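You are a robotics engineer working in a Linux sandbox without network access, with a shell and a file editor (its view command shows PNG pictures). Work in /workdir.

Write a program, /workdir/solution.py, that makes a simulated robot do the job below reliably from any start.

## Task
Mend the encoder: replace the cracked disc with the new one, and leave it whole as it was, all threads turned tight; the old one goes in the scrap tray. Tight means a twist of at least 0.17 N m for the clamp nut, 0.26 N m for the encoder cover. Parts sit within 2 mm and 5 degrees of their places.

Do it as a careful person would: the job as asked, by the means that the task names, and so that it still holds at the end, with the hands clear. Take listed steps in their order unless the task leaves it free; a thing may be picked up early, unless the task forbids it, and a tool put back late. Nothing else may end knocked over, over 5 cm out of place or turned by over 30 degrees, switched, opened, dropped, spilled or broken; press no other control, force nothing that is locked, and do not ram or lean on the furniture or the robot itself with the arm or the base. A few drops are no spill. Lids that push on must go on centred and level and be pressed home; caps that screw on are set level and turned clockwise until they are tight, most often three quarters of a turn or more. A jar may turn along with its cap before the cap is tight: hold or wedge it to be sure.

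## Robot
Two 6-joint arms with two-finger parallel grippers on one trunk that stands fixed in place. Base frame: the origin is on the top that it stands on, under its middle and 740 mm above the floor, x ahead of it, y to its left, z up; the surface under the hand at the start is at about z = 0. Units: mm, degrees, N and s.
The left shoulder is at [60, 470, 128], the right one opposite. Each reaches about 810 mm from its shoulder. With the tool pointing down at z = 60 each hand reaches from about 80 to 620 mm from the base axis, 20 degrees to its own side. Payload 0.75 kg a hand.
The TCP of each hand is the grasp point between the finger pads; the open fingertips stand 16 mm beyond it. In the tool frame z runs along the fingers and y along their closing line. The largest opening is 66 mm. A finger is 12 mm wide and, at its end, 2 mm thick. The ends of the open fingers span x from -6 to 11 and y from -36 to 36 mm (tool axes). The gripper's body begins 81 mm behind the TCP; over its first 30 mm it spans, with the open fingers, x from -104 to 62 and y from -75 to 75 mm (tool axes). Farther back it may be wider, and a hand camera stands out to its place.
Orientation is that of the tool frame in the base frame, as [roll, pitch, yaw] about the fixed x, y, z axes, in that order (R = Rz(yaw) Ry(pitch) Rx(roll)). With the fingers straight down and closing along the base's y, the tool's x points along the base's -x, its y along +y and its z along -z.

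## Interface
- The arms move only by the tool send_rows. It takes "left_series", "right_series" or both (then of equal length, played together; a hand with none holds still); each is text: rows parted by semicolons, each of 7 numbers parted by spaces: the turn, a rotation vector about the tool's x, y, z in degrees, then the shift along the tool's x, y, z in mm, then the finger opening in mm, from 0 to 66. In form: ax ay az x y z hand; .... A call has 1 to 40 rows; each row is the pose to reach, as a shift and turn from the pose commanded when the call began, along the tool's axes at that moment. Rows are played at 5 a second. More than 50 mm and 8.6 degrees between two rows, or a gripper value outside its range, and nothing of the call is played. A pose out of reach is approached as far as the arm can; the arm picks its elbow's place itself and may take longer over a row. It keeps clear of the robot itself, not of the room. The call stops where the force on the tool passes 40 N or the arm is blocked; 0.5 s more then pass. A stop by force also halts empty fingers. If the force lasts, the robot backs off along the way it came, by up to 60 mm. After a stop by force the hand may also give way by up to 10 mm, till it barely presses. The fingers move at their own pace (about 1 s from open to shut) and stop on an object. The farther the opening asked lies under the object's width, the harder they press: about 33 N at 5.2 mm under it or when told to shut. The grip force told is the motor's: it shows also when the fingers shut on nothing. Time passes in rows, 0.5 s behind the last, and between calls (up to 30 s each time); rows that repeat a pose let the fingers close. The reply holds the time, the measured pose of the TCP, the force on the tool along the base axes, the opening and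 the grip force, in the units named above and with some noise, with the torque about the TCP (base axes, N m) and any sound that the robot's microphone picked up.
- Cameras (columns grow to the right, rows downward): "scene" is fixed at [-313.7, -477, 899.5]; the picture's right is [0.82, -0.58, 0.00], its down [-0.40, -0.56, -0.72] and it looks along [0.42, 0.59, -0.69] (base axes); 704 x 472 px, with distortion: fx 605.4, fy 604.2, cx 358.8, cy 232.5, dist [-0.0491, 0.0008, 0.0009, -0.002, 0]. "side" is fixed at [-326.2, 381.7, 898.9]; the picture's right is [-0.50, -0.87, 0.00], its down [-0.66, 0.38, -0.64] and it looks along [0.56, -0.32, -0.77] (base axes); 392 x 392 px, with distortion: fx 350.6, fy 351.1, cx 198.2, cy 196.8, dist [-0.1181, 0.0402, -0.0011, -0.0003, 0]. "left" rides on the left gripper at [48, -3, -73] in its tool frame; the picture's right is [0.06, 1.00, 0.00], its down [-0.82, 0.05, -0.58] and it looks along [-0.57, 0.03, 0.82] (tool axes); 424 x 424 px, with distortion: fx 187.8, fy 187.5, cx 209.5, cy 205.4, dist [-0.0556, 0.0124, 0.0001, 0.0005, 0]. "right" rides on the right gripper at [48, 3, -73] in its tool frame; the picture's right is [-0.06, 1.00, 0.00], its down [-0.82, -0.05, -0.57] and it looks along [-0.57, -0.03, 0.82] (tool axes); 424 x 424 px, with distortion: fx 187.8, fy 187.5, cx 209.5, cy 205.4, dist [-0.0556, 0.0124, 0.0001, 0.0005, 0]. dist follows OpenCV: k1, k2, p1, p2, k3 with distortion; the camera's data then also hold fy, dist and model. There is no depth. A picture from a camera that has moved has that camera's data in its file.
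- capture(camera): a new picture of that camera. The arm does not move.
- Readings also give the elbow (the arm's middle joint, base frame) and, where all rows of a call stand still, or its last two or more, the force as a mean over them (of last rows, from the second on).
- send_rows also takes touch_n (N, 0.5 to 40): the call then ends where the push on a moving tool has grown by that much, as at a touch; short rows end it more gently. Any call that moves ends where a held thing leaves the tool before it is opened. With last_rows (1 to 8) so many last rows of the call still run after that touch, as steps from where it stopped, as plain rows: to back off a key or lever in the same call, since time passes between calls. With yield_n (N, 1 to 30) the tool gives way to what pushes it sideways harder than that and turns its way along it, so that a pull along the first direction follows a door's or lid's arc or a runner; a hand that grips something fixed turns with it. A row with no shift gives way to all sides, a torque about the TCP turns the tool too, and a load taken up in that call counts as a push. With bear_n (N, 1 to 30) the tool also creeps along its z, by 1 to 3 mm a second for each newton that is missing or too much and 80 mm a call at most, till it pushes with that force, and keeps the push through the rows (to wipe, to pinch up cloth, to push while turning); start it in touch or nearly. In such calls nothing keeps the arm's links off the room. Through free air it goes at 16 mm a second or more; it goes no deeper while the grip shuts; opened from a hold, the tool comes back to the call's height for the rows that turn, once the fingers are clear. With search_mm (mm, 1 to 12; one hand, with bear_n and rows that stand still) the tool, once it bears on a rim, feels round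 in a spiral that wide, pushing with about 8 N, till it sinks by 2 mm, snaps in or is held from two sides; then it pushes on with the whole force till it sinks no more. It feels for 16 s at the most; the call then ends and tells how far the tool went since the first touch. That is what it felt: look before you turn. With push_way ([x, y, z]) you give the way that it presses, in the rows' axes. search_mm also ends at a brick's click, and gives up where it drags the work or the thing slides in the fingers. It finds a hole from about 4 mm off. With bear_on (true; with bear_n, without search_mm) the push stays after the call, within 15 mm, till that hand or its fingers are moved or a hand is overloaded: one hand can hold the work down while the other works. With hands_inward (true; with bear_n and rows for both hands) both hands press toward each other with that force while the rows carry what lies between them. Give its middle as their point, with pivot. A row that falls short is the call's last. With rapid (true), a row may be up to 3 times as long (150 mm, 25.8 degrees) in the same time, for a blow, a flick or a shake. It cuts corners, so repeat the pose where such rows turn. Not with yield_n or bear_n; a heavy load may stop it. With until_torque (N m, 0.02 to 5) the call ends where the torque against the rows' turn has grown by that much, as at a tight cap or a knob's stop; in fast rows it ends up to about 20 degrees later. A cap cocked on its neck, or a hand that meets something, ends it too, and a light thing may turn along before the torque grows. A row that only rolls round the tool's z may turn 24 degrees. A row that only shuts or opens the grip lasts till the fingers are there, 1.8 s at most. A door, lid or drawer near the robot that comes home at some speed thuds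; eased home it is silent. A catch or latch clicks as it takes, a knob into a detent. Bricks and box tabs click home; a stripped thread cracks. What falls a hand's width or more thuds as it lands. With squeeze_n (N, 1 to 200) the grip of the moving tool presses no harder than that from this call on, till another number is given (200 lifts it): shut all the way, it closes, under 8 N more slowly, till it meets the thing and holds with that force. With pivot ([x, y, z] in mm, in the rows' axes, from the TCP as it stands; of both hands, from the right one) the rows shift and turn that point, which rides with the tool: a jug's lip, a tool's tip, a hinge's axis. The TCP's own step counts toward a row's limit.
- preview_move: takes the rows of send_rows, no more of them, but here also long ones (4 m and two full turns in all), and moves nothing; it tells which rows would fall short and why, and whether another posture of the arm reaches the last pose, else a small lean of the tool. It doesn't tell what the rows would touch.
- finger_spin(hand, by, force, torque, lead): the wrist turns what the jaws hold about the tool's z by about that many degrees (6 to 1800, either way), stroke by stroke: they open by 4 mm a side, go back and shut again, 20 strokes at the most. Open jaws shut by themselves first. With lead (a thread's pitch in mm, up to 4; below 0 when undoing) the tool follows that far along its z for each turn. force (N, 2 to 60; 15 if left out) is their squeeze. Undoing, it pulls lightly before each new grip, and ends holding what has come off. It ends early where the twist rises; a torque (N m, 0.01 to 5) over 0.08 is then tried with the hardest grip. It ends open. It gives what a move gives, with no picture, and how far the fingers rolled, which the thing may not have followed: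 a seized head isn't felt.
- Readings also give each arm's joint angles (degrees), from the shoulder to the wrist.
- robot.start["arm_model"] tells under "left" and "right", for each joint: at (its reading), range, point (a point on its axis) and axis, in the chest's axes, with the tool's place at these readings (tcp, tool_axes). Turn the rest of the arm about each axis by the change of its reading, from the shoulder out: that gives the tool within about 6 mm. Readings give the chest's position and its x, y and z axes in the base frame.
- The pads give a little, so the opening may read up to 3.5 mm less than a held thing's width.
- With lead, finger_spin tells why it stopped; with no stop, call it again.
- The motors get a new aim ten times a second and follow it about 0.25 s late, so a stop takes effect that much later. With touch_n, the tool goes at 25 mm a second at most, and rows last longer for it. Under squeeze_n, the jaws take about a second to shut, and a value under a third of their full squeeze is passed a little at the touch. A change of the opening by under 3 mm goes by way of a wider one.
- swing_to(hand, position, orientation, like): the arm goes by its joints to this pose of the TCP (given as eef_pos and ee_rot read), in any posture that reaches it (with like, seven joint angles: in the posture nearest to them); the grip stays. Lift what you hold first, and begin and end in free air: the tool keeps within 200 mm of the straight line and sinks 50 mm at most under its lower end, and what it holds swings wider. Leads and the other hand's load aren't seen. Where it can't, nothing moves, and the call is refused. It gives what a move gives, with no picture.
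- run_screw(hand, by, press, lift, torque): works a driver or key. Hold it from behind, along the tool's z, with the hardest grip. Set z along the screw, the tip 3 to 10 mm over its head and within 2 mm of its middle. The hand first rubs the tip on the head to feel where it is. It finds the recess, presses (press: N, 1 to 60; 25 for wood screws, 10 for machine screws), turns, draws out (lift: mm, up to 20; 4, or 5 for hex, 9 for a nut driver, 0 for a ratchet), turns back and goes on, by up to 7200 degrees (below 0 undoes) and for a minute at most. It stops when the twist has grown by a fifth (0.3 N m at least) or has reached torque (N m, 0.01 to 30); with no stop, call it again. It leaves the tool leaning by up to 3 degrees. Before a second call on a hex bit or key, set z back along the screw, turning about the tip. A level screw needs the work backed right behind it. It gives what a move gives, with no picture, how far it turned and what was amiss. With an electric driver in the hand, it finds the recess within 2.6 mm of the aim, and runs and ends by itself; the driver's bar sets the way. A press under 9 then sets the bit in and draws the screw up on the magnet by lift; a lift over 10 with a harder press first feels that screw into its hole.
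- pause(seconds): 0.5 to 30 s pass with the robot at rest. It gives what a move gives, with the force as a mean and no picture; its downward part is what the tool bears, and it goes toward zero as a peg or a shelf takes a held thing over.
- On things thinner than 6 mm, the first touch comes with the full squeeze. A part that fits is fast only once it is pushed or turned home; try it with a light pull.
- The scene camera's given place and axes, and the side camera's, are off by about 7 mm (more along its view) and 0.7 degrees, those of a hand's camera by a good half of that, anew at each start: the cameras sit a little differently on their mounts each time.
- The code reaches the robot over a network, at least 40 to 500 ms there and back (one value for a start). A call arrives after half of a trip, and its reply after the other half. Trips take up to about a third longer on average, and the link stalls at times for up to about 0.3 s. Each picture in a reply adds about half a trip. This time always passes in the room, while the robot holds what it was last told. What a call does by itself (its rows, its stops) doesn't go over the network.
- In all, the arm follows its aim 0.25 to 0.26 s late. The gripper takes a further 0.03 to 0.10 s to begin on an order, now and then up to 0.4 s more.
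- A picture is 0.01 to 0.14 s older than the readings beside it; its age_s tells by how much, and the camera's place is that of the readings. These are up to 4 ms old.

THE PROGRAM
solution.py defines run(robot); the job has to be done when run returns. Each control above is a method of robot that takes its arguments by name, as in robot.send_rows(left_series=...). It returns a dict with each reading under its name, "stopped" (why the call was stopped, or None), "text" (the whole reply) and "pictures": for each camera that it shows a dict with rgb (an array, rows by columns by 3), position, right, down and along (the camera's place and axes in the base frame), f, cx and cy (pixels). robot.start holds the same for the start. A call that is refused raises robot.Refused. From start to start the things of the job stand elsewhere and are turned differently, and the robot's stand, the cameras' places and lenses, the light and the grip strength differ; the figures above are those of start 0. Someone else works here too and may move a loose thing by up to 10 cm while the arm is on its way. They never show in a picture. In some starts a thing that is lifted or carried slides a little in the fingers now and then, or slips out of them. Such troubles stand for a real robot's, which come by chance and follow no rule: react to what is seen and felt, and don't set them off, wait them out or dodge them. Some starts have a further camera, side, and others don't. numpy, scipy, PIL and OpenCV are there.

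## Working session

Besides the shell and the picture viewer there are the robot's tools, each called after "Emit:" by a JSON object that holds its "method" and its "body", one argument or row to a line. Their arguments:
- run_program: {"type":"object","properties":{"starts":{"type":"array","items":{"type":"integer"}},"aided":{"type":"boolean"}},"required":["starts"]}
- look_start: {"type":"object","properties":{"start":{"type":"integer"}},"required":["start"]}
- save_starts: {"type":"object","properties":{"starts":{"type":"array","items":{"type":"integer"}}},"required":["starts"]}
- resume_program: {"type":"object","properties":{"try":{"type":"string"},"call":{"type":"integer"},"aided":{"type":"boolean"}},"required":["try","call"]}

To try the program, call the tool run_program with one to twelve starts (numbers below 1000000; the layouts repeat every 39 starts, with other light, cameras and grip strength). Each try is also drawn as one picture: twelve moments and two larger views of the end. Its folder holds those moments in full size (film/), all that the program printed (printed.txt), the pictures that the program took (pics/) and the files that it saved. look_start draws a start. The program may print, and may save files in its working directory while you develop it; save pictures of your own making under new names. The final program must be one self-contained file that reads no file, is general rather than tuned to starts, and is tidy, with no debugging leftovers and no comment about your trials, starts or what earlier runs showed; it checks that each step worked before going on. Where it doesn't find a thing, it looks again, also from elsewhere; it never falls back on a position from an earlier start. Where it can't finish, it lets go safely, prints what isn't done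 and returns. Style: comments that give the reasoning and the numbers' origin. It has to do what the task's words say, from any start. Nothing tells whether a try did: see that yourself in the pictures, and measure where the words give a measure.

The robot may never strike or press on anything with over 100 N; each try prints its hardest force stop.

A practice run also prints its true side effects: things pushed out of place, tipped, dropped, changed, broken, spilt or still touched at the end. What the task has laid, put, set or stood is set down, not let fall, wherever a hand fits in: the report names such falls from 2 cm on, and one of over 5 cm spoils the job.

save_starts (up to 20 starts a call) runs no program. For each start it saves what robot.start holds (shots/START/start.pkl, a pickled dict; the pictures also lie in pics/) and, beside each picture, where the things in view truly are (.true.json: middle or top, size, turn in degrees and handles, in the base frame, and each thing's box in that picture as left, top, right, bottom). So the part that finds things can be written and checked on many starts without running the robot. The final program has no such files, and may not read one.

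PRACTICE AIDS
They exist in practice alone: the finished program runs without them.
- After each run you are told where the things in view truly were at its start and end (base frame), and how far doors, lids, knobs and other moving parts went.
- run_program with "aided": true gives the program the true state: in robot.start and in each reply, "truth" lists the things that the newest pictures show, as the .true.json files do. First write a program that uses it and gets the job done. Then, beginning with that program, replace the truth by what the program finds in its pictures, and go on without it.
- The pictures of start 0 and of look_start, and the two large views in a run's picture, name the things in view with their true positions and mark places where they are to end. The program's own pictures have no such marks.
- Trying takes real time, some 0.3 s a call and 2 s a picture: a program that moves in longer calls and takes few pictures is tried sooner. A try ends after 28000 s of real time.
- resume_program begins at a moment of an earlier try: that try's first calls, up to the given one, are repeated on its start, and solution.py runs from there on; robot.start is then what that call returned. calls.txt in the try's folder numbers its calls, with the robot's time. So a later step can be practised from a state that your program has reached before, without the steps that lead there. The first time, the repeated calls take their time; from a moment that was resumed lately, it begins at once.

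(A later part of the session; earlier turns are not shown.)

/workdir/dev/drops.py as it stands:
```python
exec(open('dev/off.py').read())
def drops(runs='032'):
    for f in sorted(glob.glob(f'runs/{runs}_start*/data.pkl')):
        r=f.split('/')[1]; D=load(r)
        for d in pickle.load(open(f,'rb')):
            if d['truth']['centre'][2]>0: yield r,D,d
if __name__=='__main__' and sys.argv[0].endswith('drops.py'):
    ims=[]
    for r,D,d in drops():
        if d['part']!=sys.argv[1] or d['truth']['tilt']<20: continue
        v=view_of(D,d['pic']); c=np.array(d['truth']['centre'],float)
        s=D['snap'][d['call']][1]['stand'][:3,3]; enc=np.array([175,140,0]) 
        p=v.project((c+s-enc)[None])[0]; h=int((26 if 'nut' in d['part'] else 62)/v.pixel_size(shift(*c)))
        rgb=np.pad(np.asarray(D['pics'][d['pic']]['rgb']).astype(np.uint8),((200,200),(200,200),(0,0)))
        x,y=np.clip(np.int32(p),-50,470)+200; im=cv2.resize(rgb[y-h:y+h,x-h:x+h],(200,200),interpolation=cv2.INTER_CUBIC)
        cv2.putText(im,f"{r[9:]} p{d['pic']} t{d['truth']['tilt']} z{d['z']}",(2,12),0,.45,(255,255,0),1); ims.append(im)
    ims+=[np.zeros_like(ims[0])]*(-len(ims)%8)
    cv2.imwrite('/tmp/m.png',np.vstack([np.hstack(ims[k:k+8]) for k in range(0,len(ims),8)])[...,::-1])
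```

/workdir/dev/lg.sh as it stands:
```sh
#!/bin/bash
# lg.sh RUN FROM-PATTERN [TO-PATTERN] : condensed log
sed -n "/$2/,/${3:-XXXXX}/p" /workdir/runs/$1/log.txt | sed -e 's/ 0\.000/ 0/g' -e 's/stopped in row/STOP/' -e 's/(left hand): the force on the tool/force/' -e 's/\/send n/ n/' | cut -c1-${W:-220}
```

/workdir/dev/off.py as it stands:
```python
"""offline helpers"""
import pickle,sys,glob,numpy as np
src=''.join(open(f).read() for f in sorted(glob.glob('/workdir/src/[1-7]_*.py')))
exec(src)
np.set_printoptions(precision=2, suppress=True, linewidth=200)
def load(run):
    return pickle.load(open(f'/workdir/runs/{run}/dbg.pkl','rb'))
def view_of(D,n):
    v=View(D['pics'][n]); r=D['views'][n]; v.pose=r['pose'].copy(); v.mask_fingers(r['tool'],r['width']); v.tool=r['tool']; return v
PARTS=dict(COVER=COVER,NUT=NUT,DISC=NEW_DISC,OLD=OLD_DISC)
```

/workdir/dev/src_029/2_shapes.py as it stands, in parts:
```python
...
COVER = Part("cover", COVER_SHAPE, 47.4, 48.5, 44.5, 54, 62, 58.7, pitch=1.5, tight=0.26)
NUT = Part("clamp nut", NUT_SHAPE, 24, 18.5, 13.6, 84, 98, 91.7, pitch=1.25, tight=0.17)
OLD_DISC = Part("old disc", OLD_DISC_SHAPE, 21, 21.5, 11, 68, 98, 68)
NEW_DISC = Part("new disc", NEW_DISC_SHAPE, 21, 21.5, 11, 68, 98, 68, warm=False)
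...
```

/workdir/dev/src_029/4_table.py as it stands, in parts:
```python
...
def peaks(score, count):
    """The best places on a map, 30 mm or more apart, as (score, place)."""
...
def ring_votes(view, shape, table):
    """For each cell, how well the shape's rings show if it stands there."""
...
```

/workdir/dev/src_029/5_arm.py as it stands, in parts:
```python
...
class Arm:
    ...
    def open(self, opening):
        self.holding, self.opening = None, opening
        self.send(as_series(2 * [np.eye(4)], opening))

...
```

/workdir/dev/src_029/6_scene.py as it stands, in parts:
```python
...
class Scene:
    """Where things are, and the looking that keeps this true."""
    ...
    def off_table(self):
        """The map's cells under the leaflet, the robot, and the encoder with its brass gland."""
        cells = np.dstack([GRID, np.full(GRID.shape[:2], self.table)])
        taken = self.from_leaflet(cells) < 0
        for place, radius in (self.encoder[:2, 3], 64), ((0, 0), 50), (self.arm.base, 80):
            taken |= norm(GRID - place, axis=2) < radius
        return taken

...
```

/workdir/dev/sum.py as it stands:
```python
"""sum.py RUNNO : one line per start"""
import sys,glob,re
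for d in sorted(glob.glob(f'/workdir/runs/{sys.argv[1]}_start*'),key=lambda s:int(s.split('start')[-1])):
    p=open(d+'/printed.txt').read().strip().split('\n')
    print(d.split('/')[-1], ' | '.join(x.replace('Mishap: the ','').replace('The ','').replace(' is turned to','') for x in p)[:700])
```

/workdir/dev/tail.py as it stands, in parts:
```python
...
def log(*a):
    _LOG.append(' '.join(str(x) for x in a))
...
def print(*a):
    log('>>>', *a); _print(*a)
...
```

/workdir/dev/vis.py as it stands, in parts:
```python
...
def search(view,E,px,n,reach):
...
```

```bash
cd /workdir && python - <<'E'
exec(open('dev/drops.py').read().split("if __name__")[0])
for r,D,d in drops(): print(r,d['part'],d['pic'],d['z'],d['roll'],d['call'],d['truth']['centre'],d['truth']['tilt'],d['truth']['yaw'])
E
grep -h DROPPED runs/032_start*/printed.txt | head -50; python dev/sum.py 032 | cut -c1-600
```

```text
032_start1 cover 20 170 0 83 [261.0, 303.0, 28.0] 0 109.0
032_start1 cover 21 170 40 85 [261.0, 303.0, 28.0] 0 109.0
032_start1 cover 22 125 0 88 [261.0, 303.0, 28.0] 0 109.0
032_start1 cover 23 125 70 93 [261.0, 303.0, 28.0] 0 109.0
032_start1 cover 30 170 0 119 [240.0, 239.0, 34.0] 118 -145.0
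032_start1 cover 31 170 40 121 [240.0, 239.0, 34.0] 118 -145.0
032_start1 cover 32 125 0 124 [240.0, 239.0, 34.0] 118 -145.0
032_start1 cover 33 125 70 129 [240.0, 239.0, 34.0] 118 -145.0
032_start1 clamp nut 45 170 0 201 [120.0, 292.0, 10.0] 180 -45.0
032_start1 clamp nut 46 170 40 203 [120.0, 292.0, 10.0] 180 -45.0
032_start1 clamp nut 47 95 0 206 [120.0, 292.0, 10.0] 180 -45.0
032_start1 clamp nut 48 95 70 211 [120.0, 292.0, 10.0] 180 -45.0
032_start13 clamp nut 32 170 0 148 [257.0, 103.0, 10.0] 180 -72.0
032_start13 clamp nut 33 170 40 150 [257.0, 103.0, 10.0] 180 -72.0
032_start13 clamp nut 34 95 0 153 [257.0, 103.0, 10.0] 180 -72.0
032_start13 clamp nut 35 95 70 157 [257.0, 103.0, 10.0] 180 -72.0
032_start13 clamp nut 59 170 0 290 [280.0, 246.0, 10.0] 180 55.0
032_start13 clamp nut 60 170 40 292 [280.0, 246.0, 10.0] 180 55.0
032_start13 clamp nut 61 95 0 295 [280.0, 246.0, 10.0] 180 55.0
032_start13 clamp nut 62 95 70 300 [280.0, 246.0, 10.0] 180 55.0
032_start20 cover 17 170 0 60 [9.0, 187.0, 28.0] 0 142.0
032_start20 cover 18 170 40 62 [9.0, 187.0, 28.0] 0 142.0
032_start20 cover 19 125 0 65 [9.0, 187.0, 28.0] 0 142.0
032_start20 cover 20 125 70 70 [9.0, 187.0, 28.0] 0 142.0
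032_start20 clamp nut 143 170 0 423 [197.0, 226.0, 11.0] 58 -21.0
032_start20 clamp nut 144 170 40 425 [197.0, 226.0, 11.0] 58 -21.0
032_start20 clamp nut 145 95 0 428 [197.0, 226.0, 11.0] 58 -21.0
032_start20 clamp nut 146 95 70 432 [197.0, 226.0, 11.0] 58 -21.0
032_start24 cover 20 170 0 78 [267.0, 263.0, 28.0] 0 -156.0
032_start24 cover 21 170 40 80 [267.0, 263.0, 28.0] 0 -156.0
032_start24 cover 22 125 0 83 [267.0, 263.0, 28.0] 0 -156.0
032_start24 cover 23 125 70 88 [267.0, 263.0, 28.0] 0 -156.0
032_start24 cover 29 170 0 117 [302.0, -90.0, 34.0] 118 -53.0
032_start24 cover 30 170 40 119 [302.0, -90.0, 34.0] 118 -53.0
032_start30 cover 17 170 0 62 [181.0, 378.0, 39.0] 92 129.0
032_start30 cover 18 170 40 64 [180.0, 378.0, 39.0] 92 128.0
032_start30 cover 19 125 0 67 [171.0, 364.0, 34.0] 118 94.0
032_start30 cover 20 125 70 72 [171.0, 364.0, 34.0] 118 94.0
032_start30 clamp nut 32 170 0 143 [179.0, 214.0, 11.0] 58 71.0
032_start30 clamp nut 33 170 40 145 [179.0, 214.0, 11.0] 58 71.0
032_start30 clamp nut 34 95 0 148 [179.0, 214.0, 11.0] 58 71.0
032_start30 clamp nut 35 95 70 152 [179.0, 214.0, 11.0] 58 71.0
032_start32 cover 22 170 0 96 [5.0, 237.0, 28.0] 0 162.0
032_start32 cover 23 170 40 98 [5.0, 237.0, 28.0] 0 162.0
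032_start32 cover 24 125 0 101 [5.0, 237.0, 28.0] 0 162.0
032_start32 cover 25 125 70 106 [5.0, 237.0, 28.0] 0 162.0
032_start32 cover 34 170 0 137 [17.0, 250.0, 28.0] 0 124.0
032_start32 cover 35 170 40 139 [17.0, 250.0, 28.0] 0 124.0
032_start32 cover 36 125 0 142 [17.0, 250.0, 28.0] 0 124.0
032_start32 cover 37 125 70 147 [17.0, 250.0, 28.0] 0 124.0
032_start6 clamp nut 32 170 0 139 [184.0, 225.0, 11.0] 58 -125.0
032_start6 clamp nut 33 170 40 141 [184.0, 225.0, 11.0] 58 -125.0
032_start6 clamp nut 34 95 0 144 [184.0, 225.0, 11.0] 58 -125.0
032_start6 clamp nut 35 95 70 149 [184.0, 225.0, 11.0] 58 -125.0
032_start7 cover 17 170 0 59 [32.0, 273.0, 28.0] 0 -123.0
032_start7 cover 18 170 40 61 [32.0, 273.0, 28.0] 0 -123.0
032_start7 cover 19 125 0 64 [32.0, 273.0, 28.0] 0 -123.0
032_start7 cover 20 125 70 68 [32.0, 273.0, 28.0] 0 -123.0
032_start7 cover 29 170 0 98 [21.0, 195.0, 28.0] 0 -109.0
032_start7 cover 30 170 40 100 [21.0, 195.0, 28.0] 0 -109.0
032_start7 cover 31 125 0 103 [21.0, 195.0, 28.0] 0 -109.0
032_start7 cover 32 125 70 107 [21.0, 195.0, 28.0] 0 -109.0
032_start9 cover 17 170 0 58 [328.0, 416.0, 34.0] 118 21.0
032_start9 cover 18 170 40 60 [328.0, 416.0, 34.0] 118 21.0
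032_start9 cover 19 125 0 63 [328.0, 416.0, 34.0] 118 21.0
032_start9 cover 20 125 70 68 [328.0, 416.0, 34.0] 118 21.0
DROPPED encoder cover [-422.0, 66.0, -703.0] 107 70.0
DROPPED encoder cover [261.0, 303.0, 28.0] 0 109.0
DROPPED encoder cover [240.0, 239.0, 34.0] 118 -145.0
DROPPED clamp nut [120.0, 292.0, 10.0] 180 -45.0
DROPPED encoder cover [268.0, -39.0, -706.0] 118 -137.0
DROPPED clamp nut [257.0, 103.0, 10.0] 180 -72.0
DROPPED clamp nut [280.0, 246.0, 10.0] 180 55.0
DROPPED encoder cover [-235.0, -91.0, -706.0] 118 163.0
DROPPED encoder cover [9.0, 187.0, 28.0] 0 142.0
DROPPED encoder cover [-187.0, 261.0, -712.0] 0 -96.0
DROPPED clamp nut [197.0, 226.0, 11.0] 58 -21.0
DROPPED encoder cover [267.0, 263.0, 28.0] 0 -156.0
DROPPED encoder cover [302.0, -90.0, 34.0] 118 -53.0
DROPPED clamp nut [-1847.0, -72.0, -730.0] 180 -27.0
DROPPED encoder cover [181.0, 378.0, 39.0] 91 130.0
DROPPED clamp nut [179.0, 214.0, 11.0] 58 71.0
DROPPED encoder cover [5.0, 237.0, 28.0] 0 162.0
DROPPED encoder cover [17.0, 250.0, 28.0] 0 124.0
DROPPED encoder cover [32.0, 819.0, -701.0] 93 118.0
DROPPED clamp nut [184.0, 225.0, 11.0] 58 -125.0
DROPPED encoder cover [32.0, 273.0, 28.0] 0 -123.0
DROPPED encoder cover [21.0, 195.0, 28.0] 0 -109.0
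DROPPED encoder cover [-299.0, -50.0, -706.0] 118 45.0
DROPPED encoder cover [328.0, 416.0, 34.0] 118 21.0
DROPPED clamp nut [-2469.0, 216.0, -727.0] 90 -153.0
032_start0 DROPPED encoder cover [-422.0, 66.0, -703.0] 107 70.0 | ile "solution.py", line 1627, in move |     n = _N['call']; _move(self, goal, within) |                     ~~~~~^^^^^^^^^^^^^^^^^^^^ |   File "solution.py", line 701, in move |     stopped = self.go(goal) |   File "solution.py", line 688, in go |     return self.send(as_series(steps + 2 * steps[-1:], self.opening), |            ~~~~~~~~~^^^^^^^^^^^^^^^^^^^^^^^^^^^^^^^^^^^^^^^^^^^^^^^^^ |                      commands[-1] - start, **stops)["stopped"] |                      ^^^^^^^^^^^^^^^^^^^^^^^^^^^^^^ |   File "solution.py", 
032_start1 cover slipped out of the fingers. | DROPPED encoder cover [261.0, 303.0, 28.0] 0 109.0 | DROPPED encoder cover [240.0, 239.0, 34.0] 118 -145.0 | DROPPED clamp nut [120.0, 292.0, 10.0] 180 -45.0 | clamp nut is no longer where it was. | clamp nut is no longer where it was. | clamp nut is no longer where it was. | clamp nut is no longer where it was. | clamp nut is no longer where it was. | clamp nut is no longer where it was. | arm was held up: stopped in row 2 (left hand): the force on the tool passed its limit at 47 N (the readings are from after the stop); the commanded pose is now
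032_start6 DROPPED encoder cover [32.0, 819.0, -701.0] 93 118.0 | DROPPED clamp nut [184.0, 225.0, 11.0] 58 -125.0 | clamp nut is no longer where it was. | clamp nut is no longer where it was. | clamp nut is no longer where it was. | clamp nut is no longer where it was. | clamp nut is no longer where it was. | clamp nut is no longer where it was. | clamp nut is no longer where it was. | clamp nut is no longer where it was. | FAILED fetch clamp nut | calls 273 pics 73 time 578.3 cpu 25
032_start7 DROPPED encoder cover [32.0, 273.0, 28.0] 0 -123.0 | DROPPED encoder cover [21.0, 195.0, 28.0] 0 -109.0 | ^^^^^^^^^^ |   File "solution.py", line 1536, in attempt |     step(*parts) |     ~~~~^^^^^^^^ |   File "solution.py", line 1653, in g |     return f(self, *a) |   File "solution.py", line 1369, in set_aside |     return self.set_down(part, frame, roll, way * rest) |            ~~~~~~~~~~~~~^^^^^^^^^^^^^^^^^^^^^^^^^^^^^^^ |   File "solution.py", line 1653, in g |     return f(self, *a) |   File "solution.py", line 1341, in set_down |     scene.see_held(arm.look()) |     ~~~~~~~~
032_start8 DROPPED encoder cover [-299.0, -50.0, -706.0] 118 45.0 | File "solution.py", line 1627, in move |     n = _N['call']; _move(self, goal, within) |                     ~~~~~^^^^^^^^^^^^^^^^^^^^ |   File "solution.py", line 701, in move |     stopped = self.go(goal) |   File "solution.py", line 688, in go |     return self.send(as_series(steps + 2 * steps[-1:], self.opening), |            ~~~~~~~~~^^^^^^^^^^^^^^^^^^^^^^^^^^^^^^^^^^^^^^^^^^^^^^^^^ |                      commands[-1] - start, **stops)["stopped"] |                      ^^^^^^^^^^^^^^^^^^^^^^^^^^^^^^ |   File "solution.py"
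032_start9 DROPPED encoder cover [328.0, 416.0, 34.0] 118 21.0 | DROPPED clamp nut [-2469.0, 216.0, -727.0] 90 -153.0 | hand can't get at the clamp nut. | clamp nut is not to be seen. | clamp nut is not to be seen. | clamp nut is not to be seen. | clamp nut is not to be seen. | clamp nut is not to be seen. | clamp nut is not to be seen. | clamp nut is not to be seen. | FAILED fetch clamp nut | calls 552 pics 199 time 1215.4 cpu 114
032_start13 DROPPED encoder cover [268.0, -39.0, -706.0] 118 -137.0 | DROPPED clamp nut [257.0, 103.0, 10.0] 180 -72.0 | arm was held up: stopped in row 3 (left hand): the force on the tool passed its limit at 43 N (the readings are from after the stop); the commanded pose is now the measured one. | clamp nut is no longer where it was. | clamp nut is no longer where it was. | DROPPED clamp nut [280.0, 246.0, 10.0] 180 55.0 | arm was held up: stopped in row 2 (left hand): the force on the tool passed its limit at 50 N (the readings are from after the stop); the commanded pose is now the measure
032_start14 DROPPED encoder cover [-235.0, -91.0, -706.0] 118 163.0 | ile "solution.py", line 1627, in move |     n = _N['call']; _move(self, goal, within) |                     ~~~~~^^^^^^^^^^^^^^^^^^^^ |   File "solution.py", line 701, in move |     stopped = self.go(goal) |   File "solution.py", line 688, in go |     return self.send(as_series(steps + 2 * steps[-1:], self.opening), |            ~~~~~~~~~^^^^^^^^^^^^^^^^^^^^^^^^^^^^^^^^^^^^^^^^^^^^^^^^^ |                      commands[-1] - start, **stops)["stopped"] |                      ^^^^^^^^^^^^^^^^^^^^^^^^^^^^^^ |   File "solution.py
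032_start20 DROPPED encoder cover [9.0, 187.0, 28.0] 0 142.0 | DROPPED encoder cover [-187.0, 261.0, -712.0] 0 -96.0 | cover is not to be seen. | cover is not to be seen. | cover is not to be seen. | cover is not to be seen. | cover is not to be seen. | cover is not to be seen. | cover is not to be seen. | cover is not to be seen. | FAILED fetch encoder cover | DROPPED clamp nut [197.0, 226.0, 11.0] 58 -21.0 | hand can't get at the clamp nut. | clamp nut is no longer where it was. | clamp nut is no longer where it was. | clamp nut is not to be seen. | clamp nut is not to be seen. | clamp nut i
032_start24 cover slipped out of the fingers. | DROPPED encoder cover [267.0, 263.0, 28.0] 0 -156.0 | DROPPED encoder cover [302.0, -90.0, 34.0] 118 -53.0 | DROPPED clamp nut [-1847.0, -72.0, -730.0] 180 -27.0 | ile "solution.py", line 1627, in move |     n = _N['call']; _move(self, goal, within) |                     ~~~~~^^^^^^^^^^^^^^^^^^^^ |   File "solution.py", line 701, in move |     stopped = self.go(goal) |   File "solution.py", line 688, in go |     return self.send(as_series(steps + 2 * steps[-1:], self.opening), |            ~~~~~~~~~^^^^^^^^^^^^^^^^^^^^^^^^^^^^^^^^^^^^^^^^^^^^^^^^
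032_start30 DROPPED encoder cover [181.0, 378.0, 39.0] 91 130.0 | DROPPED clamp nut [179.0, 214.0, 11.0] 58 71.0 | clamp nut is no longer where it was. | clamp nut is no longer where it was. | clamp nut is no longer where it was. | clamp nut is no longer where it was. | clamp nut is no longer where it was. | clamp nut is no longer where it was. | clamp nut is no longer where it was. | clamp nut is no longer where it was. | FAILED fetch clamp nut | calls 248 pics 59 time 409.0 cpu 19
032_start32 cover slipped out of the fingers. | cover slipped out of the fingers. | DROPPED encoder cover [5.0, 237.0, 28.0] 0 162.0 | DROPPED encoder cover [17.0, 250.0, 28.0] 0 124.0 | ^^^^^^^^^^ |   File "solution.py", line 1536, in attempt |     step(*parts) |     ~~~~^^^^^^^^ |   File "solution.py", line 1653, in g |     return f(self, *a) |   File "solution.py", line 1369, in set_aside |     return self.set_down(part, frame, roll, way * rest) |            ~~~~~~~~~~~~~^^^^^^^^^^^^^^^^^^^^^^^^^^^^^^^ |   File "solution.py", line 1653, in g |     return f(self, *a) |   File "solution.py", 
```

```bash
cd /workdir && python - <<'E'
import glob,re
seen=set()
for f in sorted(glob.glob('runs/0*_start*/log.txt')):
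    L=open(f).read().split('\n'); last=''
    for i,l in enumerate(L):
        if l.startswith('==='): last=l
        if l.startswith('>>>') and 'slipped' in l:
            c=[x for x in L[max(0,i-6):i] if x.startswith('c')][-1]
            m=re.search(r'\] +(\{.*?\})? ?(\[[^\]]*\]) q6',c)
            part=re.search(r'the (.*) slipped',l)
            key={'cover':'encoder cover','clamp nut':'clamp nut','old disc':'cracked','new disc':'new'}.get(part and part.group(1),'')
            tr=[x.strip() for x in L[i:i+60] if 'truth' in x and key in x][:1]
            print(f.split('/')[1], key, last[4:40].split('[')[0], c.split()[2], m and m.group(2), tr)
E
```

```text
021_start1 cracked lift old disc (call 168) lift/go/send [172.9, 139.4, 123.6] ['truth cracked disc [175.0, 140.0, 76.0] tilt 0 yaw -87.0']
023_start1 encoder cover set_down cover  move/go/send [103.9, 196.0, 186.0] ['truth encoder cover [13.0, 268.0, 34.0] tilt 118 yaw -167.0']
023_start4 clamp nut lift clamp nut (call 215) lift/go/send [299.9, 135.8, 44.6] []
023_start6 encoder cover set_down cover  move/go/send [398.6, 274.3, 168.3] ['truth encoder cover [490.0, 205.0, 30.0] tilt 176 yaw 102.0']
025_start1 encoder cover lift cover  move/go/send [23.1, 173.2, 188.6] ['truth encoder cover [28.0, 177.0, 49.0] tilt 1 yaw -150.0']
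026_start10 new set_down new disc  move/go/send [24.4, 153.5, 67.0] ['truth new disc [44.0, 168.0, 8.0] tilt 0 yaw 3.0']
026_start16 encoder cover lift cover  move/go/send [29.6, 170.0, 193.9] ['truth encoder cover [54.0, 169.0, 52.0] tilt 1 yaw -143.0']
032_start1 encoder cover lift cover  move/go/send [175.2, 142.5, 190.6] ['truth encoder cover [175.0, 140.0, 88.0] tilt 0 yaw -30.0']
032_start24 encoder cover lift cover  move/go/send [171.0, 133.8, 188.5] ['truth encoder cover [176.0, 140.0, 89.0] tilt 1 yaw -31.0']
032_start32 encoder cover lift cover  move/go/send [119.0, 139.8, 196.7] ['truth encoder cover [125.0, 140.0, 86.0] tilt 0 yaw -2.0']
032_start32 encoder cover unscrew cover (call 60) unscrew/roll/send [86.9, 126.5, 115.8] ['truth encoder cover [125.0, 140.0, 86.0] tilt 0 yaw -1.0']
```

```bash
cd /workdir && python dev/sum.py 026 | cut -c1-420; python dev/sum.py 028 | cut -c1-300; python dev/sum.py 029 | cut -c1-420; grep -n "truth clamp\|>>>\|===" runs/026_start11/log.txt | sed -n 1,60p | cut -c1-150
```

```text
026_start3 clamp nut is no longer where it was. | clamp nut 0.29 N m. | cover 0.43 N m. | Done. | calls 399 pics 83 time 777.8 cpu 20
026_start10 new disc has slid in the fingers. | new disc slipped out of the fingers. | clamp nut 0.26 N m. | cover 0.52 N m. | Done. | calls 450 pics 89 time 662.4 cpu 21
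026_start11 fingers missed the clamp nut. | fingers missed the clamp nut. | fingers missed the clamp nut. | fingers missed the clamp nut. | fingers missed the clamp nut. | fingers missed the clamp nut. | fingers missed the clamp nut. | fingers missed the clamp nut. | Not done: screw on the clamp nut, screw on the cover. | calls 308 pics 68 time 492.4 cpu 15
026_start12 clamp nut 0.26 N m. | cover 0.51 N m. | Done. | calls 389 pics 83 time 632.5 cpu 20
026_start15 clamp nut 0.23 N m. | cover 0.52 N m. | Done. | calls 406 pics 79 time 769.2 cpu 17
026_start16 clamp nut 0.26 N m. | cover slipped out of the fingers. | cover 0.45 N m. | Done. | calls 394 pics 79 time 663.7 cpu 19
026_start17 fingers met something on their way to the clamp nut. | fingers met something on their way to the clamp nut. | fingers met something on their way to the clamp nut. | clamp nut 0.29 N m. | cover 0.47 N m. | Done. | calls 541 pics 79 time 831.2 cpu 21
026_start18 clamp nut 0.28 N m. | cover 0.50 N m. | Done. | calls 374 pics 78 time 596.2 cpu 17
028_start17 clamp nut 0.26 N m. | cover has slid in the fingers. | cover 0.44 N m. | Done. | calls 413 pics 91 time 693.8 cpu 26
028_start19 clamp nut 0.26 N m. | cover 0.45 N m. | Done. | calls 369 pics 77 time 610.8 cpu 20
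028_start20 new disc is no longer where it was. | clamp nut 0.27 N m. | cover 0.43 N m. | Done. | calls 417 pics 87 time 676.0 cpu 26
028_start21 clamp nut 0.26 N m. | cover 0.51 N m. | Done. | calls 384 pics 82 time 640.6 cpu 21
028_start22 clamp nut 0.26 N m. | cover 0.40 N m. | Done. | calls 372 pics 79 time 684.9 cpu 21
028_start23 clamp nut 0.26 N m. | cover 0.50 N m. | Done. | calls 368 pics 78 time 661.0 cpu 20
028_start24 clamp nut 0.27 N m. | cover 0.42 N m. | Done. | calls 399 pics 81 time 655.6 cpu 21
028_start25 clamp nut 0.27 N m. | cover 0.45 N m. | Done. | calls 369 pics 78 time 596.1 cpu 21
028_start26 clamp nut 0.26 N m. | cover is no longer where it was. | cover 0.40 N m. | Done. | calls 387 pics 80 time 630.3 cpu 21
028_start27 clamp nut 0.28 N m. | cover 0.50 N m. | Done. | calls 395 pics 84 time 641.7 cpu 24
028_start28 clamp nut 0.28 N m. | cover 0.47 N m. | Done. | calls 387 pics 79 time 614.9 cpu 21
028_start29 clamp nut 0.26 N m. | cover 0.43 N m. | Done. | calls 382 pics 83 time 684.3 cpu 23
029_start2 clamp nut 0.26 N m. | cover 0.50 N m. | Done. | calls 399 pics 82 time 659.1 cpu 21
029_start4 new disc has slid in the fingers. | clamp nut 0.29 N m. | cover has slid in the fingers. | cover 0.45 N m. | Done. | calls 425 pics 89 time 741.3 cpu 22
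029_start5 clamp nut 0.26 N m. | cover 0.44 N m. | Done. | calls 440 pics 86 time 702.5 cpu 23
029_start30 hand camera doesn't show the fingers. | hand camera doesn't show the fingers. | hand camera doesn't show the fingers. | hand camera doesn't show the fingers. | hand camera doesn't show the fingers. | hand camera doesn't show the fingers. | hand camera doesn't show the fingers. | hand camera doesn't show the fingers. | Not done: find the things, take off the cover, take off the clamp nut, scrap the old dis
029_start31 clamp nut 0.26 N m. | cover 0.42 N m. | Done. | calls 400 pics 79 time 624.2 cpu 20
029_start32 new disc is no longer where it was. | hand can't get at the new disc. | new disc is not to be seen. | new disc is not to be seen. | new disc is not to be seen. | new disc is not to be seen. | new disc is not to be seen. | new disc is not to be seen. | Not done: fit the new disc, screw on the clamp nut, screw on the cover. | calls 523 pics 189 time 1105.0 cpu 71
029_start33 clamp nut 0.28 N m. | cover 0.41 N m. | Done. | calls 371 pics 78 time 625.0 cpu 19
029_start34 new disc is no longer where it was. | clamp nut 0.27 N m. | cover 0.42 N m. | Done. | calls 425 pics 84 time 632.5 cpu 22
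029_start35 clamp nut 0.27 N m. | cover 0.51 N m. | Done. | calls 380 pics 78 time 614.3 cpu 19
029_start36 clamp nut 0.26 N m. | cover 0.55 N m. | Done. | calls 379 pics 78 time 612.9 cpu 19
029_start37 clamp nut 0.27 N m. | cover 0.45 N m. | Done. | calls 413 pics 86 time 677.6 cpu 23
029_start38 clamp nut is no longer where it was. | clamp nut 0.26 N m. | cover 0.51 N m. | Done. | calls 410 pics 91 time 759.8 cpu 27
1:=== get_ready (call 0)
36:=== fetch cover (call 20)
37:=== unscrew cover (call 20)
85:=== lift cover [ 0.   0.  48.5] (call 47)
93:=== set_aside cover (call 50)
94:=== set_down cover [ 24.   162.    -1.41] 0 -0.0 (call 51)
112:=== fetch clamp nut (call 60)
113:=== unscrew clamp nut (call 60)
122:   truth clamp nut [175.0, 140.0, 93.0] tilt 0 yaw -90.0
135:   truth clamp nut [175.0, 140.0, 94.0] tilt 0 yaw -152.0
137:   truth clamp nut [175.0, 140.0, 94.0] tilt 0 yaw -151.0
146:   truth clamp nut [175.0, 140.0, 94.0] tilt 0 yaw -153.0
148:   truth clamp nut [175.0, 140.0, 96.0] tilt 0 yaw 145.0
158:   truth clamp nut [175.0, 140.0, 97.0] tilt 0 yaw 84.0
160:   truth clamp nut [175.0, 140.0, 97.0] tilt 0 yaw 85.0
167:   truth clamp nut [175.0, 140.0, 98.0] tilt 0 yaw 24.0
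175:   truth clamp nut [175.0, 140.0, 99.0] tilt 0 yaw -38.0
177:   truth clamp nut [175.0, 140.0, 99.0] tilt 0 yaw -37.0
183:   truth clamp nut [175.0, 140.0, 99.0] tilt 0 yaw -38.0
185:   truth clamp nut [175.0, 140.0, 100.0] tilt 0 yaw -99.0
187:   truth clamp nut [175.0, 140.0, 100.0] tilt 0 yaw -98.0
193:   truth clamp nut [175.0, 140.0, 100.0] tilt 0 yaw -99.0
195:   truth clamp nut [175.0, 140.0, 101.0] tilt 0 yaw -160.0
197:   truth clamp nut [175.0, 140.0, 101.0] tilt 0 yaw -159.0
208:   truth clamp nut [175.0, 140.0, 101.0] tilt 1 yaw 140.0
210:   truth clamp nut [174.0, 140.0, 105.0] tilt 1 yaw 140.0
212:=== lift clamp nut [ 0.   0.  18.5] (call 115)
213:   truth clamp nut [174.0, 140.0, 122.0] tilt 1 yaw 140.0
215:   truth clamp nut [174.0, 140.0, 162.0] tilt 1 yaw 140.0
219:=== set_aside clamp nut (call 118)
220:   truth clamp nut [174.0, 140.0, 163.0] tilt 1 yaw 140.0
221:=== set_down clamp nut [144.    12.    -1.41] 0 0.0 (call 119)
222:   truth clamp nut [175.0, 138.0, 164.0] tilt 1 yaw -8.0
224:   truth clamp nut [145.0, 19.0, 163.0] tilt 1 yaw -18.0
227:   truth clamp nut [148.0, 16.0, 55.0] tilt 1 yaw -17.0
231:   truth clamp nut [148.0, 20.0, 52.0] tilt 5 yaw -17.0
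233:   truth clamp nut [149.0, 17.0, 55.0] tilt 5 yaw -17.0
236:   truth clamp nut [148.0, 17.0, 10.0] tilt 5 yaw -17.0
238:   truth clamp nut [149.0, 15.0, 10.0] tilt 4 yaw -17.0
240:   truth clamp nut [148.0, 16.0, 10.0] tilt 0 yaw -17.0
244:=== scrap old disc (call 130)
245:=== fetch old disc (call 130)
262:=== lift old disc [ 3.   0.  21.5] (call 139)
276:=== set_down old disc [209.74 -75.78   2.59] 0 (call 146)
301:=== fetch new disc (call 160)
306:=== pick_up new disc  (call 163)
313:=== lift new disc [ 3.   0.  21.5] (call 169)
320:=== put_on new disc (call 172)
372:=== fetch clamp nut (call 196)
379:=== pick_up clamp nut  (call 200)
390:   truth clamp nut [149.0, 15.0, 10.0] tilt 0 yaw -17.0
392:=== lift clamp nut [ 0.   0.  18.5] (call 209)
393:   truth clamp nut [148.0, 18.0, 30.0] tilt 1 yaw -17.0
395:   truth clamp nut [147.0, 19.0, 163.0] tilt 1 yaw -17.0
399:=== put_on clamp nut (call 212)
400:   truth clamp nut [147.0, 14.0, 167.0] tilt 1 yaw 129.0
402:   truth clamp nut [173.0, 137.0, 168.0] tilt 6 yaw 141.0
404:   truth clamp nut [174.0, 139.0, 166.0] tilt 5 yaw 140.0
407:   truth clamp nut [175.0, 137.0, 155.0] tilt 5 yaw 140.0
412:   truth clamp nut [176.0, 138.0, 123.0] tilt 0 yaw 140.0
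```

```bash
cd /workdir && W=200 dev/lg.sh 026_start11 '=== put_on clamp nut' | head -70
```

```text
=== put_on clamp nut (call 212)
   truth clamp nut [147.0, 14.0, 167.0] tilt 1 yaw 129.0
c213 t352.7 travel/roll n8 [0 0 -147.285 0 0 -0.000 0.0]  [147.3, 12.6, 178.6] q6 149.0 F [0.4, -1.0, -2.7] Mz -0.06 w 23.8 33.2  
   truth clamp nut [173.0, 137.0, 168.0] tilt 6 yaw 141.0
c214 t355.1 move/go n9 [0.291 4.955 -10.998 -128.275 15.610 5.595 0]  [174.0, 136.7, 177.9] q6 149.8 F [2.2, -4.6, 0.0] Mz -0.03 w 23.8 33.8  
   truth clamp nut [174.0, 139.0, 166.0] tilt 5 yaw 140.0
c215 t356.3 move/go n3 [0.047 -0.983 0.717 0.668 -2.790 3.184 0]  [175.1, 139.1, 176.5] q6 149.5 F [-1.0, 3.4, -2.3] Mz 0.06 w 23.8 33.1  
      move miss [-0.81  0.81 -3.42] tilt 0.42 within 6.0
   truth clamp nut [175.0, 137.0, 155.0] tilt 5 yaw 140.0
c216 t357.5 move/go n3 [-0.449 -0.821 0.135 -2.456 0.848 15.878 0]  [176.0, 137.2, 165.4] q6 149.4 F [0.5, -1.2, 1.9] Mz 0.04 w 23.8 32.9  
      move miss [ 0.57 -0.42 -0.97] tilt 0.39 within 6.0
   fit p51 see_encoder HOUS m=0.96 at [172.28 133.4   -0.31] d [-1.24 -0.85  0.36] rot [-0.24  0.19 -0.08] tilt 0.3
      in hand p51 clamp nut True [ 0.85  0.15 17.9 ] [-0.18  0.09  0.  ] 0.92 0.93 0.70 0.47 0.59 0.51 0.29 0.48 0.24 0.92 0.92 0.73 0.47 0.49
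   truth clamp nut [176.0, 138.0, 123.0] tilt 0 yaw 140.0
c218 t359.3 move/go n4 [0.018 -4.744 0.244 -0.205 2.883 31.500 0]  [176.3, 136.3, 133.9] q6 151.1 F [-0.3, -0.5, 2.0] Mz -0.04 w 23.8 33.0  
      move miss [ 0.2  -0.7   0.07] tilt 0.16 within 2
   fit p52 see_encoder HOUS m=0.95 at [172.32 133.7   -0.69] d [ 0.04  0.29 -0.38] rot [-0.06  0.13 -0.14] tilt 0.1
      in hand p52 clamp nut True [ 0.69  0.1  18.09] [ 0.06 -0.07  0.  ] 0.83 0.66 0.69 0.39 0.61 0.53 0.28 0.43 0.21 0.81 0.66 0.69 0.39 0.52
   truth clamp nut [174.0, 137.0, 112.0] tilt 0 yaw 140.0
c220 t360.9 move/go n3 [-0.464 -0.030 -0.438 -0.537 -0.101 10.736 0]  [174.9, 135.7, 122.8] q6 151.2 F [0.1, -0.1, 2.2] Mz -0.07 w 23.8 33.1  
   truth clamp nut [175.0, 139.0, 112.0] tilt 1 yaw 140.0
c221 t362.1 move/go n3 [0.564 0.559 0.082 -1.251 -0.605 -6.663 0]  [175.4, 137.0, 122.5] q6 151.5 F [1.3, -5.0, 0.2] Mz 0.07 w 23.8 33.2  
      move miss [-0.69  0.27  1.27] tilt 0.23 within 0.8
   fit p53 see_encoder HOUS m=0.92 at [172.05 133.77  -0.67] d [-0.27  0.07  0.02] rot [-0.07  0.13 -0.13] tilt 0.1
      in hand p53 clamp nut True [ 0.82  0.07 17.96] [-0.07  0.14 -0.  ] 0.80 0.63 0.68 0.33 0.59 0.70 0.30 0.31 0.21 0.79 0.62 0.68 0.35 0.46
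   truth clamp nut [175.0, 139.0, 105.0] tilt 5 yaw 140.0
c223 t364.3 lower/go n8 [-0.183 -0.755 0.975 1.470 2.193 22.028 0] {'touch_n': 8} [175.4, 137.4, 115.2] q6 151.4 F [-0.5, 1.5, -0.6] Mz 0.02 w 23.8 33.1 STOP 5 force changed by as much as was asked; t
   truth clamp nut [175.0, 137.0, 105.0] tilt 6 yaw 139.0
c224 t365.8 lower/go n5 [-0.027 0.427 0.082 1.564 0.730 7.790 0] {'touch_n': 8} [176.1, 135.3, 114.8] q6 151.1 F [-1.1, 0.8, 0.8] Mz 0.01 w 23.8 33.3 STOP 4 force changed by as much as was asked; the 
   truth clamp nut [204.0, 29.0, 15.0] tilt 109 yaw 109.0
   truth scrap tray [213.0, -99.0, 12.0] tilt 0 yaw -86.0
c225 t366.9 put_on/open n2 [0.000 0 0 0 0 0 40.000]  [176.1, 135.3, 114.8] q6 151.1 F [-0.7, 0.7, 0.8] Mz 0.02 w 39.8 0.0  
=== screw_home clamp nut (call 225)
   truth clamp nut [191.0, 67.0, 13.0] tilt 90 yaw 114.0
c226 t367.9 surround_fitted/open n2 [0.000 0 0 0 0 0 40.000]  [176.1, 135.3, 114.8] q6 151.1 F [0.0, -0.5, 0.8] Mz 0.04 w 39.8 0.1  
   fit p54 see_encoder HOUS m=0.91 at [171.98 133.9   -0.35] d [-0.06  0.13  0.32] rot [-0.19  0.15 -0.14] tilt 0.2
   fit p54 measure_height NUT m=0.05 at [172.22 134.15  85.9 ] d [-0.   -0.06 -5.45] rot [ 0.03 -0.   -0.  ] tilt 0.2
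      height clamp nut 91.70 False
c228 t369.3 move/go n3 [-0.051 0.306 -1.075 -2.329 -1.564 -0.421 40.000]  [176.7, 135.8, 114.8] q6 151.3 F [0.9, -1.8, -0.2] Mz -0.08 w 39.8 0.0  
c229 t370.5 move/go n3 [-0.220 -0.174 1.161 1.276 3.965 2.761 40.000]  [176.4, 135.7, 113.5] q6 151.3 F [1.6, -3.6, 2.3] Mz 0.02 w 39.8 0.0  
c230 t371.7 move/go n3 [-0.200 -0.235 0.242 -0.714 1.879 -0.328 40.000]  [174.7, 136.3, 113.4] q6 151.3 F [0.9, -2.4, 0.1] Mz 0.04 w 39.8 0.1  
      move miss [-0.3   0.3  -0.19] tilt 0.17 within 1.2
c231 t373.6 screw_home/close_on n3 [0.000 0 0 0 0 0 0]  [175.1, 136.5, 113.0] q6 151.3 F [2.3, -5.1, 0.9] Mz 0.05 w 7.2 33.0  
>>> Mishap: the fingers missed the clamp nut.
=== back_off (call 231)
c232 t375.2 back_off/open n2 [0.000 0 0 0 0 0 23.200]  [175.1, 136.5, 113.0] q6 151.3 F [-1.0, -0.1, -0.1] Mz 0.04 w 23.2 0.1  
c233 t377.2 back_off/go n7 [0.953 1.395 -0.494 2.225 -2.490 -54.393 23.200]  [174.8, 137.2, 160.6] q6 151.1 F [-0.3, 0.6, -3.3] Mz 0.04 w 23.2 0.0  
c234 t378.4 back_off/go n3 [0.116 0.191 -0.128 -0.460 -0.010 -15.397 23.200]  [174.7, 138.8, 175.1] q6 151.1 F [0.2, 0.1, -2.9] Mz -0.08 w 23.2 0.0  
=== screw_home clamp nut (call 234)
c235 t379.8 surround_fitted/open n2 [0.000 0 0 0 0 0 40.000]  [174.4, 138.6, 176.6] q6 151.3 F [0.0, 1.1, -3.7] Mz -0.07 w 40.2 0.1  
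c236 t381.0 move/go n3 [-0.797 -1.491 0.504 -0.967 0.988 24.436 40.000]  [174.7, 135.2, 163.2] q6 151.2 F [0.1, -1.1, 2.0] Mz 0.05 w 40.2 0.0  
      move miss [ 1.45  0.06 -4.98] tilt 0.87 within 6.0
   fit p55 see_encoder HOUS m=0.98 at [172.14 133.48  -1.35] d [ 0.16 -0.42 -1.  ] rot [-0.2   0.08 -0.09] tilt 0.2
   fit p55 measure_height NUT m=0.14 at [172.19 133.57  75.7 ] d [ -0.09  -0.23 -14.65] rot [ 0.11 -0.04  0.  ] tilt 0.1
      height clamp nut 91.70 False
c238 t386.2 lower/go n22 [-0.277 -0.810 -0.217 -2.506 -1.429 50.881 40.000] {'touch_n': 8} [175.0, 136.2, 111.8] q6 151.1 F [0.1, -0.8, 2.2] Mz 0.04 w 40.2 0.1  
   fit p56 see_encoder HOUS m=0.90 at [171.89 134.05  -0.54] d [-0.25  0.57  0.81] rot [-0.11  0.16 -0.16] tilt 0.2
   fit p56 measure_height NUT m=0.03 at [172.12 134.25  93.38] d [-0.02  0.03  2.22] rot [-0.02 -0.01 -0.  ] tilt 0.2
      height clamp nut 91.70 False
c240 t388.0 screw_home/close_on n3 [0.000 0 0 0 0 0 0]  [175.2, 136.4, 111.5] q6 151.1 F [0.5, -0.7, 5.4] Mz 0.03 w 7.2 33.1  
>>> Mishap: the fingers missed the clamp nut.
=== back_off (call 240)
c241 t390.0 back_off/open n2 [0.000 0 0 0 0 0 23.200]  [175.2, 136.4, 111.5] q6 151.1 F [1.0, 0.0, 0.5] Mz -0.01 w 23.2 0.1  
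c242 t392.0 back_off/go n7 [0.808 1.253 -0.408 1.262 -1.949 -55.282 23.200]  [175.9, 138.4, 155.6] q6 151.3 F [0.9, 0.7, -3.0] Mz -0.03 w 23.2 0.0  
c243 t393.2 back_off/go n3 [-0.051 -0.115 -0.026 -0.727 0.048 -17.826 23.200]  [175.8, 138.8, 173.4] q6 151.4 F [1.3, 0.0, -2.6] Mz -0.09 w 23.2 0.0  
=== screw_home clamp nut (call 243)
c244 t394.4 surround_fitted/open n2 [0.000 0 0 0 0 0 40.000]  [175.6, 138.9, 173.9] q6 151.4 F [0.8, -0.4, -3.5] Mz 0.01 w 40.2 0.1  
c245 t395.6 move/go n3 [-0.873 -0.882 0.787 1.467 4.537 25.846 40.000]  [174.6, 136.4, 159.3] q6 151.1 F [0.0, -1.6, 1.5] Mz 0.05 w 40.2 0.0  
      move miss [ 0.17  0.36 -1.26] tilt 0.09 within 6.0
   fit p57 see_encoder HOUS m=0.97 at [172.1  133.25  -1.21] d [ 0.21 -0.81 -0.67] rot [-0.22  0.1  -0.11] tilt 0.2
```

```bash
cd /workdir && python dev/drops.py "cover" && cat > dev/r1.py <<'E'
exec(open('dev/drops.py').read().split("if __name__")[0])
ENC={}
def scene_of(D,call):
    s=D['snap'][call][1]; sc=Scene(type('A',(),dict(holding=None,base=np.array([60.,470])))()); sc.__dict__.update(s)
    P={p.name:p for p in (COVER,NUT,OLD_DISC,NEW_DISC)}
    for k in 'fitted','lying': setattr(sc,k,{P[p]:v for p,v in s[k].items()})
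    return sc,P
if __name__=='__main__' and sys.argv[0].endswith('r1.py'):
  for r,D,d in drops():
    if d['truth']['tilt']<20: continue
    sc,P=scene_of(D,d['call']); part=P[d['part']]; v=view_of(D,d['pic'])
    votes=ring_votes(v,part.shape,sc.table); votes[sc.off_table()]=-1
    print(r,d['part'],d['pic'],d['z'],d['truth']['tilt'],d['truth']['centre'],[(round(float(s),2),(p-d['truth']['centre'][:2])) for s,p in peaks(votes,3)])
E
python dev/r1.py
```

```text
032_start1 cover 30 170 118 [240.0, 239.0, 34.0] [(0.35, array([-2.,  5.])), (0.16, array([ 10., -23.])), (0.1, array([-40.,  15.]))]
032_start1 cover 31 170 118 [240.0, 239.0, 34.0] [(0.35, array([-8., -5.])), (0.16, array([22., -3.])), (0.12, array([-46.,  23.]))]
032_start1 cover 32 125 118 [240.0, 239.0, 34.0] [(0.34, array([ 14., -13.])), (0.15, array([-16., -11.])), (0.11, array([-32.,  27.]))]
032_start1 cover 33 125 118 [240.0, 239.0, 34.0] [(0.32, array([-10.,  -1.])), (0.21, array([20., -3.])), (0.15, array([-36.,  59.]))]
032_start1 clamp nut 45 170 180 [120.0, 292.0, 10.0] [(0.59, array([-4.,  2.])), (0.41, array([ 106., -222.])), (0.38, array([  58., -226.]))]
032_start1 clamp nut 46 170 180 [120.0, 292.0, 10.0] [(0.83, array([-4.,  0.])), (0.35, array([120., -90.])), (0.3, array([  0., -96.]))]
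032_start1 clamp nut 47 95 180 [120.0, 292.0, 10.0] [(0.65, array([-2.,  0.])), (0.43, array([ 140., -340.])), (0.36, array([ 126., -272.]))]
032_start1 clamp nut 48 95 180 [120.0, 292.0, 10.0] [(0.77, array([-2.,  0.])), (0.28, array([ 94., -34.])), (0.27, array([  0., -96.]))]
032_start13 clamp nut 32 170 180 [257.0, 103.0, 10.0] [(0.55, array([-5., -7.])), (0.25, array([ -97., -147.])), (0.21, array([-25.,  25.]))]
032_start13 clamp nut 33 170 180 [257.0, 103.0, 10.0] [(0.8, array([-5., -9.])), (0.35, array([-25.,  27.])), (0.3, array([ -97., -147.]))]
032_start13 clamp nut 34 95 180 [257.0, 103.0, 10.0] [(0.71, array([-5., -9.])), (0.3, array([-25.,  23.])), (0.21, array([-57., -31.]))]
032_start13 clamp nut 35 95 180 [257.0, 103.0, 10.0] [(0.76, array([-5., -9.])), (0.4, array([-25.,  29.])), (0.29, array([  -3., -149.]))]
032_start13 clamp nut 59 170 180 [280.0, 246.0, 10.0] [(0.76, array([-2., -8.])), (0.4, array([-120., -186.])), (0.33, array([-164., -156.]))]
032_start13 clamp nut 60 170 180 [280.0, 246.0, 10.0] [(0.8, array([-2., -8.])), (0.36, array([ -58., -158.])), (0.19, array([128., 284.]))]
032_start13 clamp nut 61 95 180 [280.0, 246.0, 10.0] [(0.76, array([-2., -8.])), (0.28, array([-56., -56.])), (0.16, array([ 204., -246.]))]
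032_start13 clamp nut 62 95 180 [280.0, 246.0, 10.0] [(0.76, array([-4., -8.])), (0.35, array([-108.,   36.])), (0.29, array([-94.,  66.]))]
032_start20 clamp nut 143 170 58 [197.0, 226.0, 11.0] [(0.45, array([-13., -12.])), (0.31, array([  25., -106.])), (0.23, array([ -73., -148.]))]
032_start20 clamp nut 144 170 58 [197.0, 226.0, 11.0] [(0.53, array([-13., -14.])), (0.33, array([ -17., -156.])), (0.32, array([ -67., -182.]))]
032_start20 clamp nut 145 95 58 [197.0, 226.0, 11.0] [(0.37, array([-13., -12.])), (0.3, array([  29., -110.])), (0.28, array([  47., -282.]))]
032_start20 clamp nut 146 95 58 [197.0, 226.0, 11.0] [(0.46, array([-13., -12.])), (0.33, array([-63., 106.])), (0.29, array([  25., -106.]))]
032_start24 cover 29 170 118 [302.0, -90.0, 34.0] [(0.31, array([  0., -14.])), (0.18, array([  8., -44.])), (0.16, array([-72., -16.]))]
032_start24 cover 30 170 118 [302.0, -90.0, 34.0] [(0.24, array([-126.,   -8.])), (0.2, array([10.,  4.])), (0.18, array([-124.,   22.]))]
032_start30 cover 17 170 92 [181.0, 378.0, 39.0] [(0.39, array([  7., -18.])), (0.2, array([-31., -38.])), (0.18, array([-23.,   8.]))]
032_start30 cover 18 170 92 [180.0, 378.0, 39.0] [(0.34, array([8., 0.])), (0.24, array([-22., -36.])), (0.21, array([ 24., -26.]))]
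032_start30 cover 19 125 118 [171.0, 364.0, 34.0] [(0.26, array([-19.,  -4.])), (0.23, array([  7., -20.])), (0.12, array([-17., -38.]))]
032_start30 cover 20 125 118 [171.0, 364.0, 34.0] [(0.38, array([ 3., -8.])), (0.18, array([-19., -30.])), (0.16, array([15., 20.]))]
032_start30 clamp nut 32 170 58 [179.0, 214.0, 11.0] [(0.48, array([-15.,  -6.])), (0.35, array([  73., -266.])), (0.32, array([  71., -344.]))]
032_start30 clamp nut 33 170 58 [179.0, 214.0, 11.0] [(0.54, array([-15.,  -8.])), (0.32, array([-27., 132.])), (0.31, array([-39., 160.]))]
032_start30 clamp nut 34 95 58 [179.0, 214.0, 11.0] [(0.49, array([-13.,  -6.])), (0.32, array([  73., -268.])), (0.3, array([  25., -164.]))]
032_start30 clamp nut 35 95 58 [179.0, 214.0, 11.0] [(0.6, array([-13.,  -6.])), (0.34, array([ 33., 202.])), (0.33, array([  47., -126.]))]
032_start6 clamp nut 32 170 58 [184.0, 225.0, 11.0] [(0.54, array([12.,  3.])), (0.39, array([ 300., -467.])), (0.39, array([  34., -147.]))]
032_start6 clamp nut 33 170 58 [184.0, 225.0, 11.0] [(0.5, array([12.,  3.])), (0.35, array([ 42., 165.])), (0.3, array([ 48., -33.]))]
032_start6 clamp nut 34 95 58 [184.0, 225.0, 11.0] [(0.53, array([12.,  1.])), (0.39, array([  46., -191.])), (0.3, array([  66., -105.]))]
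032_start6 clamp nut 35 95 58 [184.0, 225.0, 11.0] [(0.42, array([14.,  3.])), (0.25, array([ 18., 151.])), (0.19, array([-52., -23.]))]
032_start9 cover 17 170 118 [328.0, 416.0, 34.0] [(0.35, array([18., -8.])), (0.21, array([-12., -12.])), (0.18, array([ 0., 16.]))]
032_start9 cover 18 170 118 [328.0, 416.0, 34.0] [(0.33, array([ 24., -10.])), (0.23, array([ 8., 16.])), (0.18, array([-10., -18.]))]
032_start9 cover 19 125 118 [328.0, 416.0, 34.0] [(0.33, array([20., -8.])), (0.23, array([-10., -12.])), (0.14, array([-6., 18.]))]
032_start9 cover 20 125 118 [328.0, 416.0, 34.0] [(0.3, array([ 4., -4.])), (0.22, array([20., 22.])), (0.12, array([ 12., -40.]))]
```

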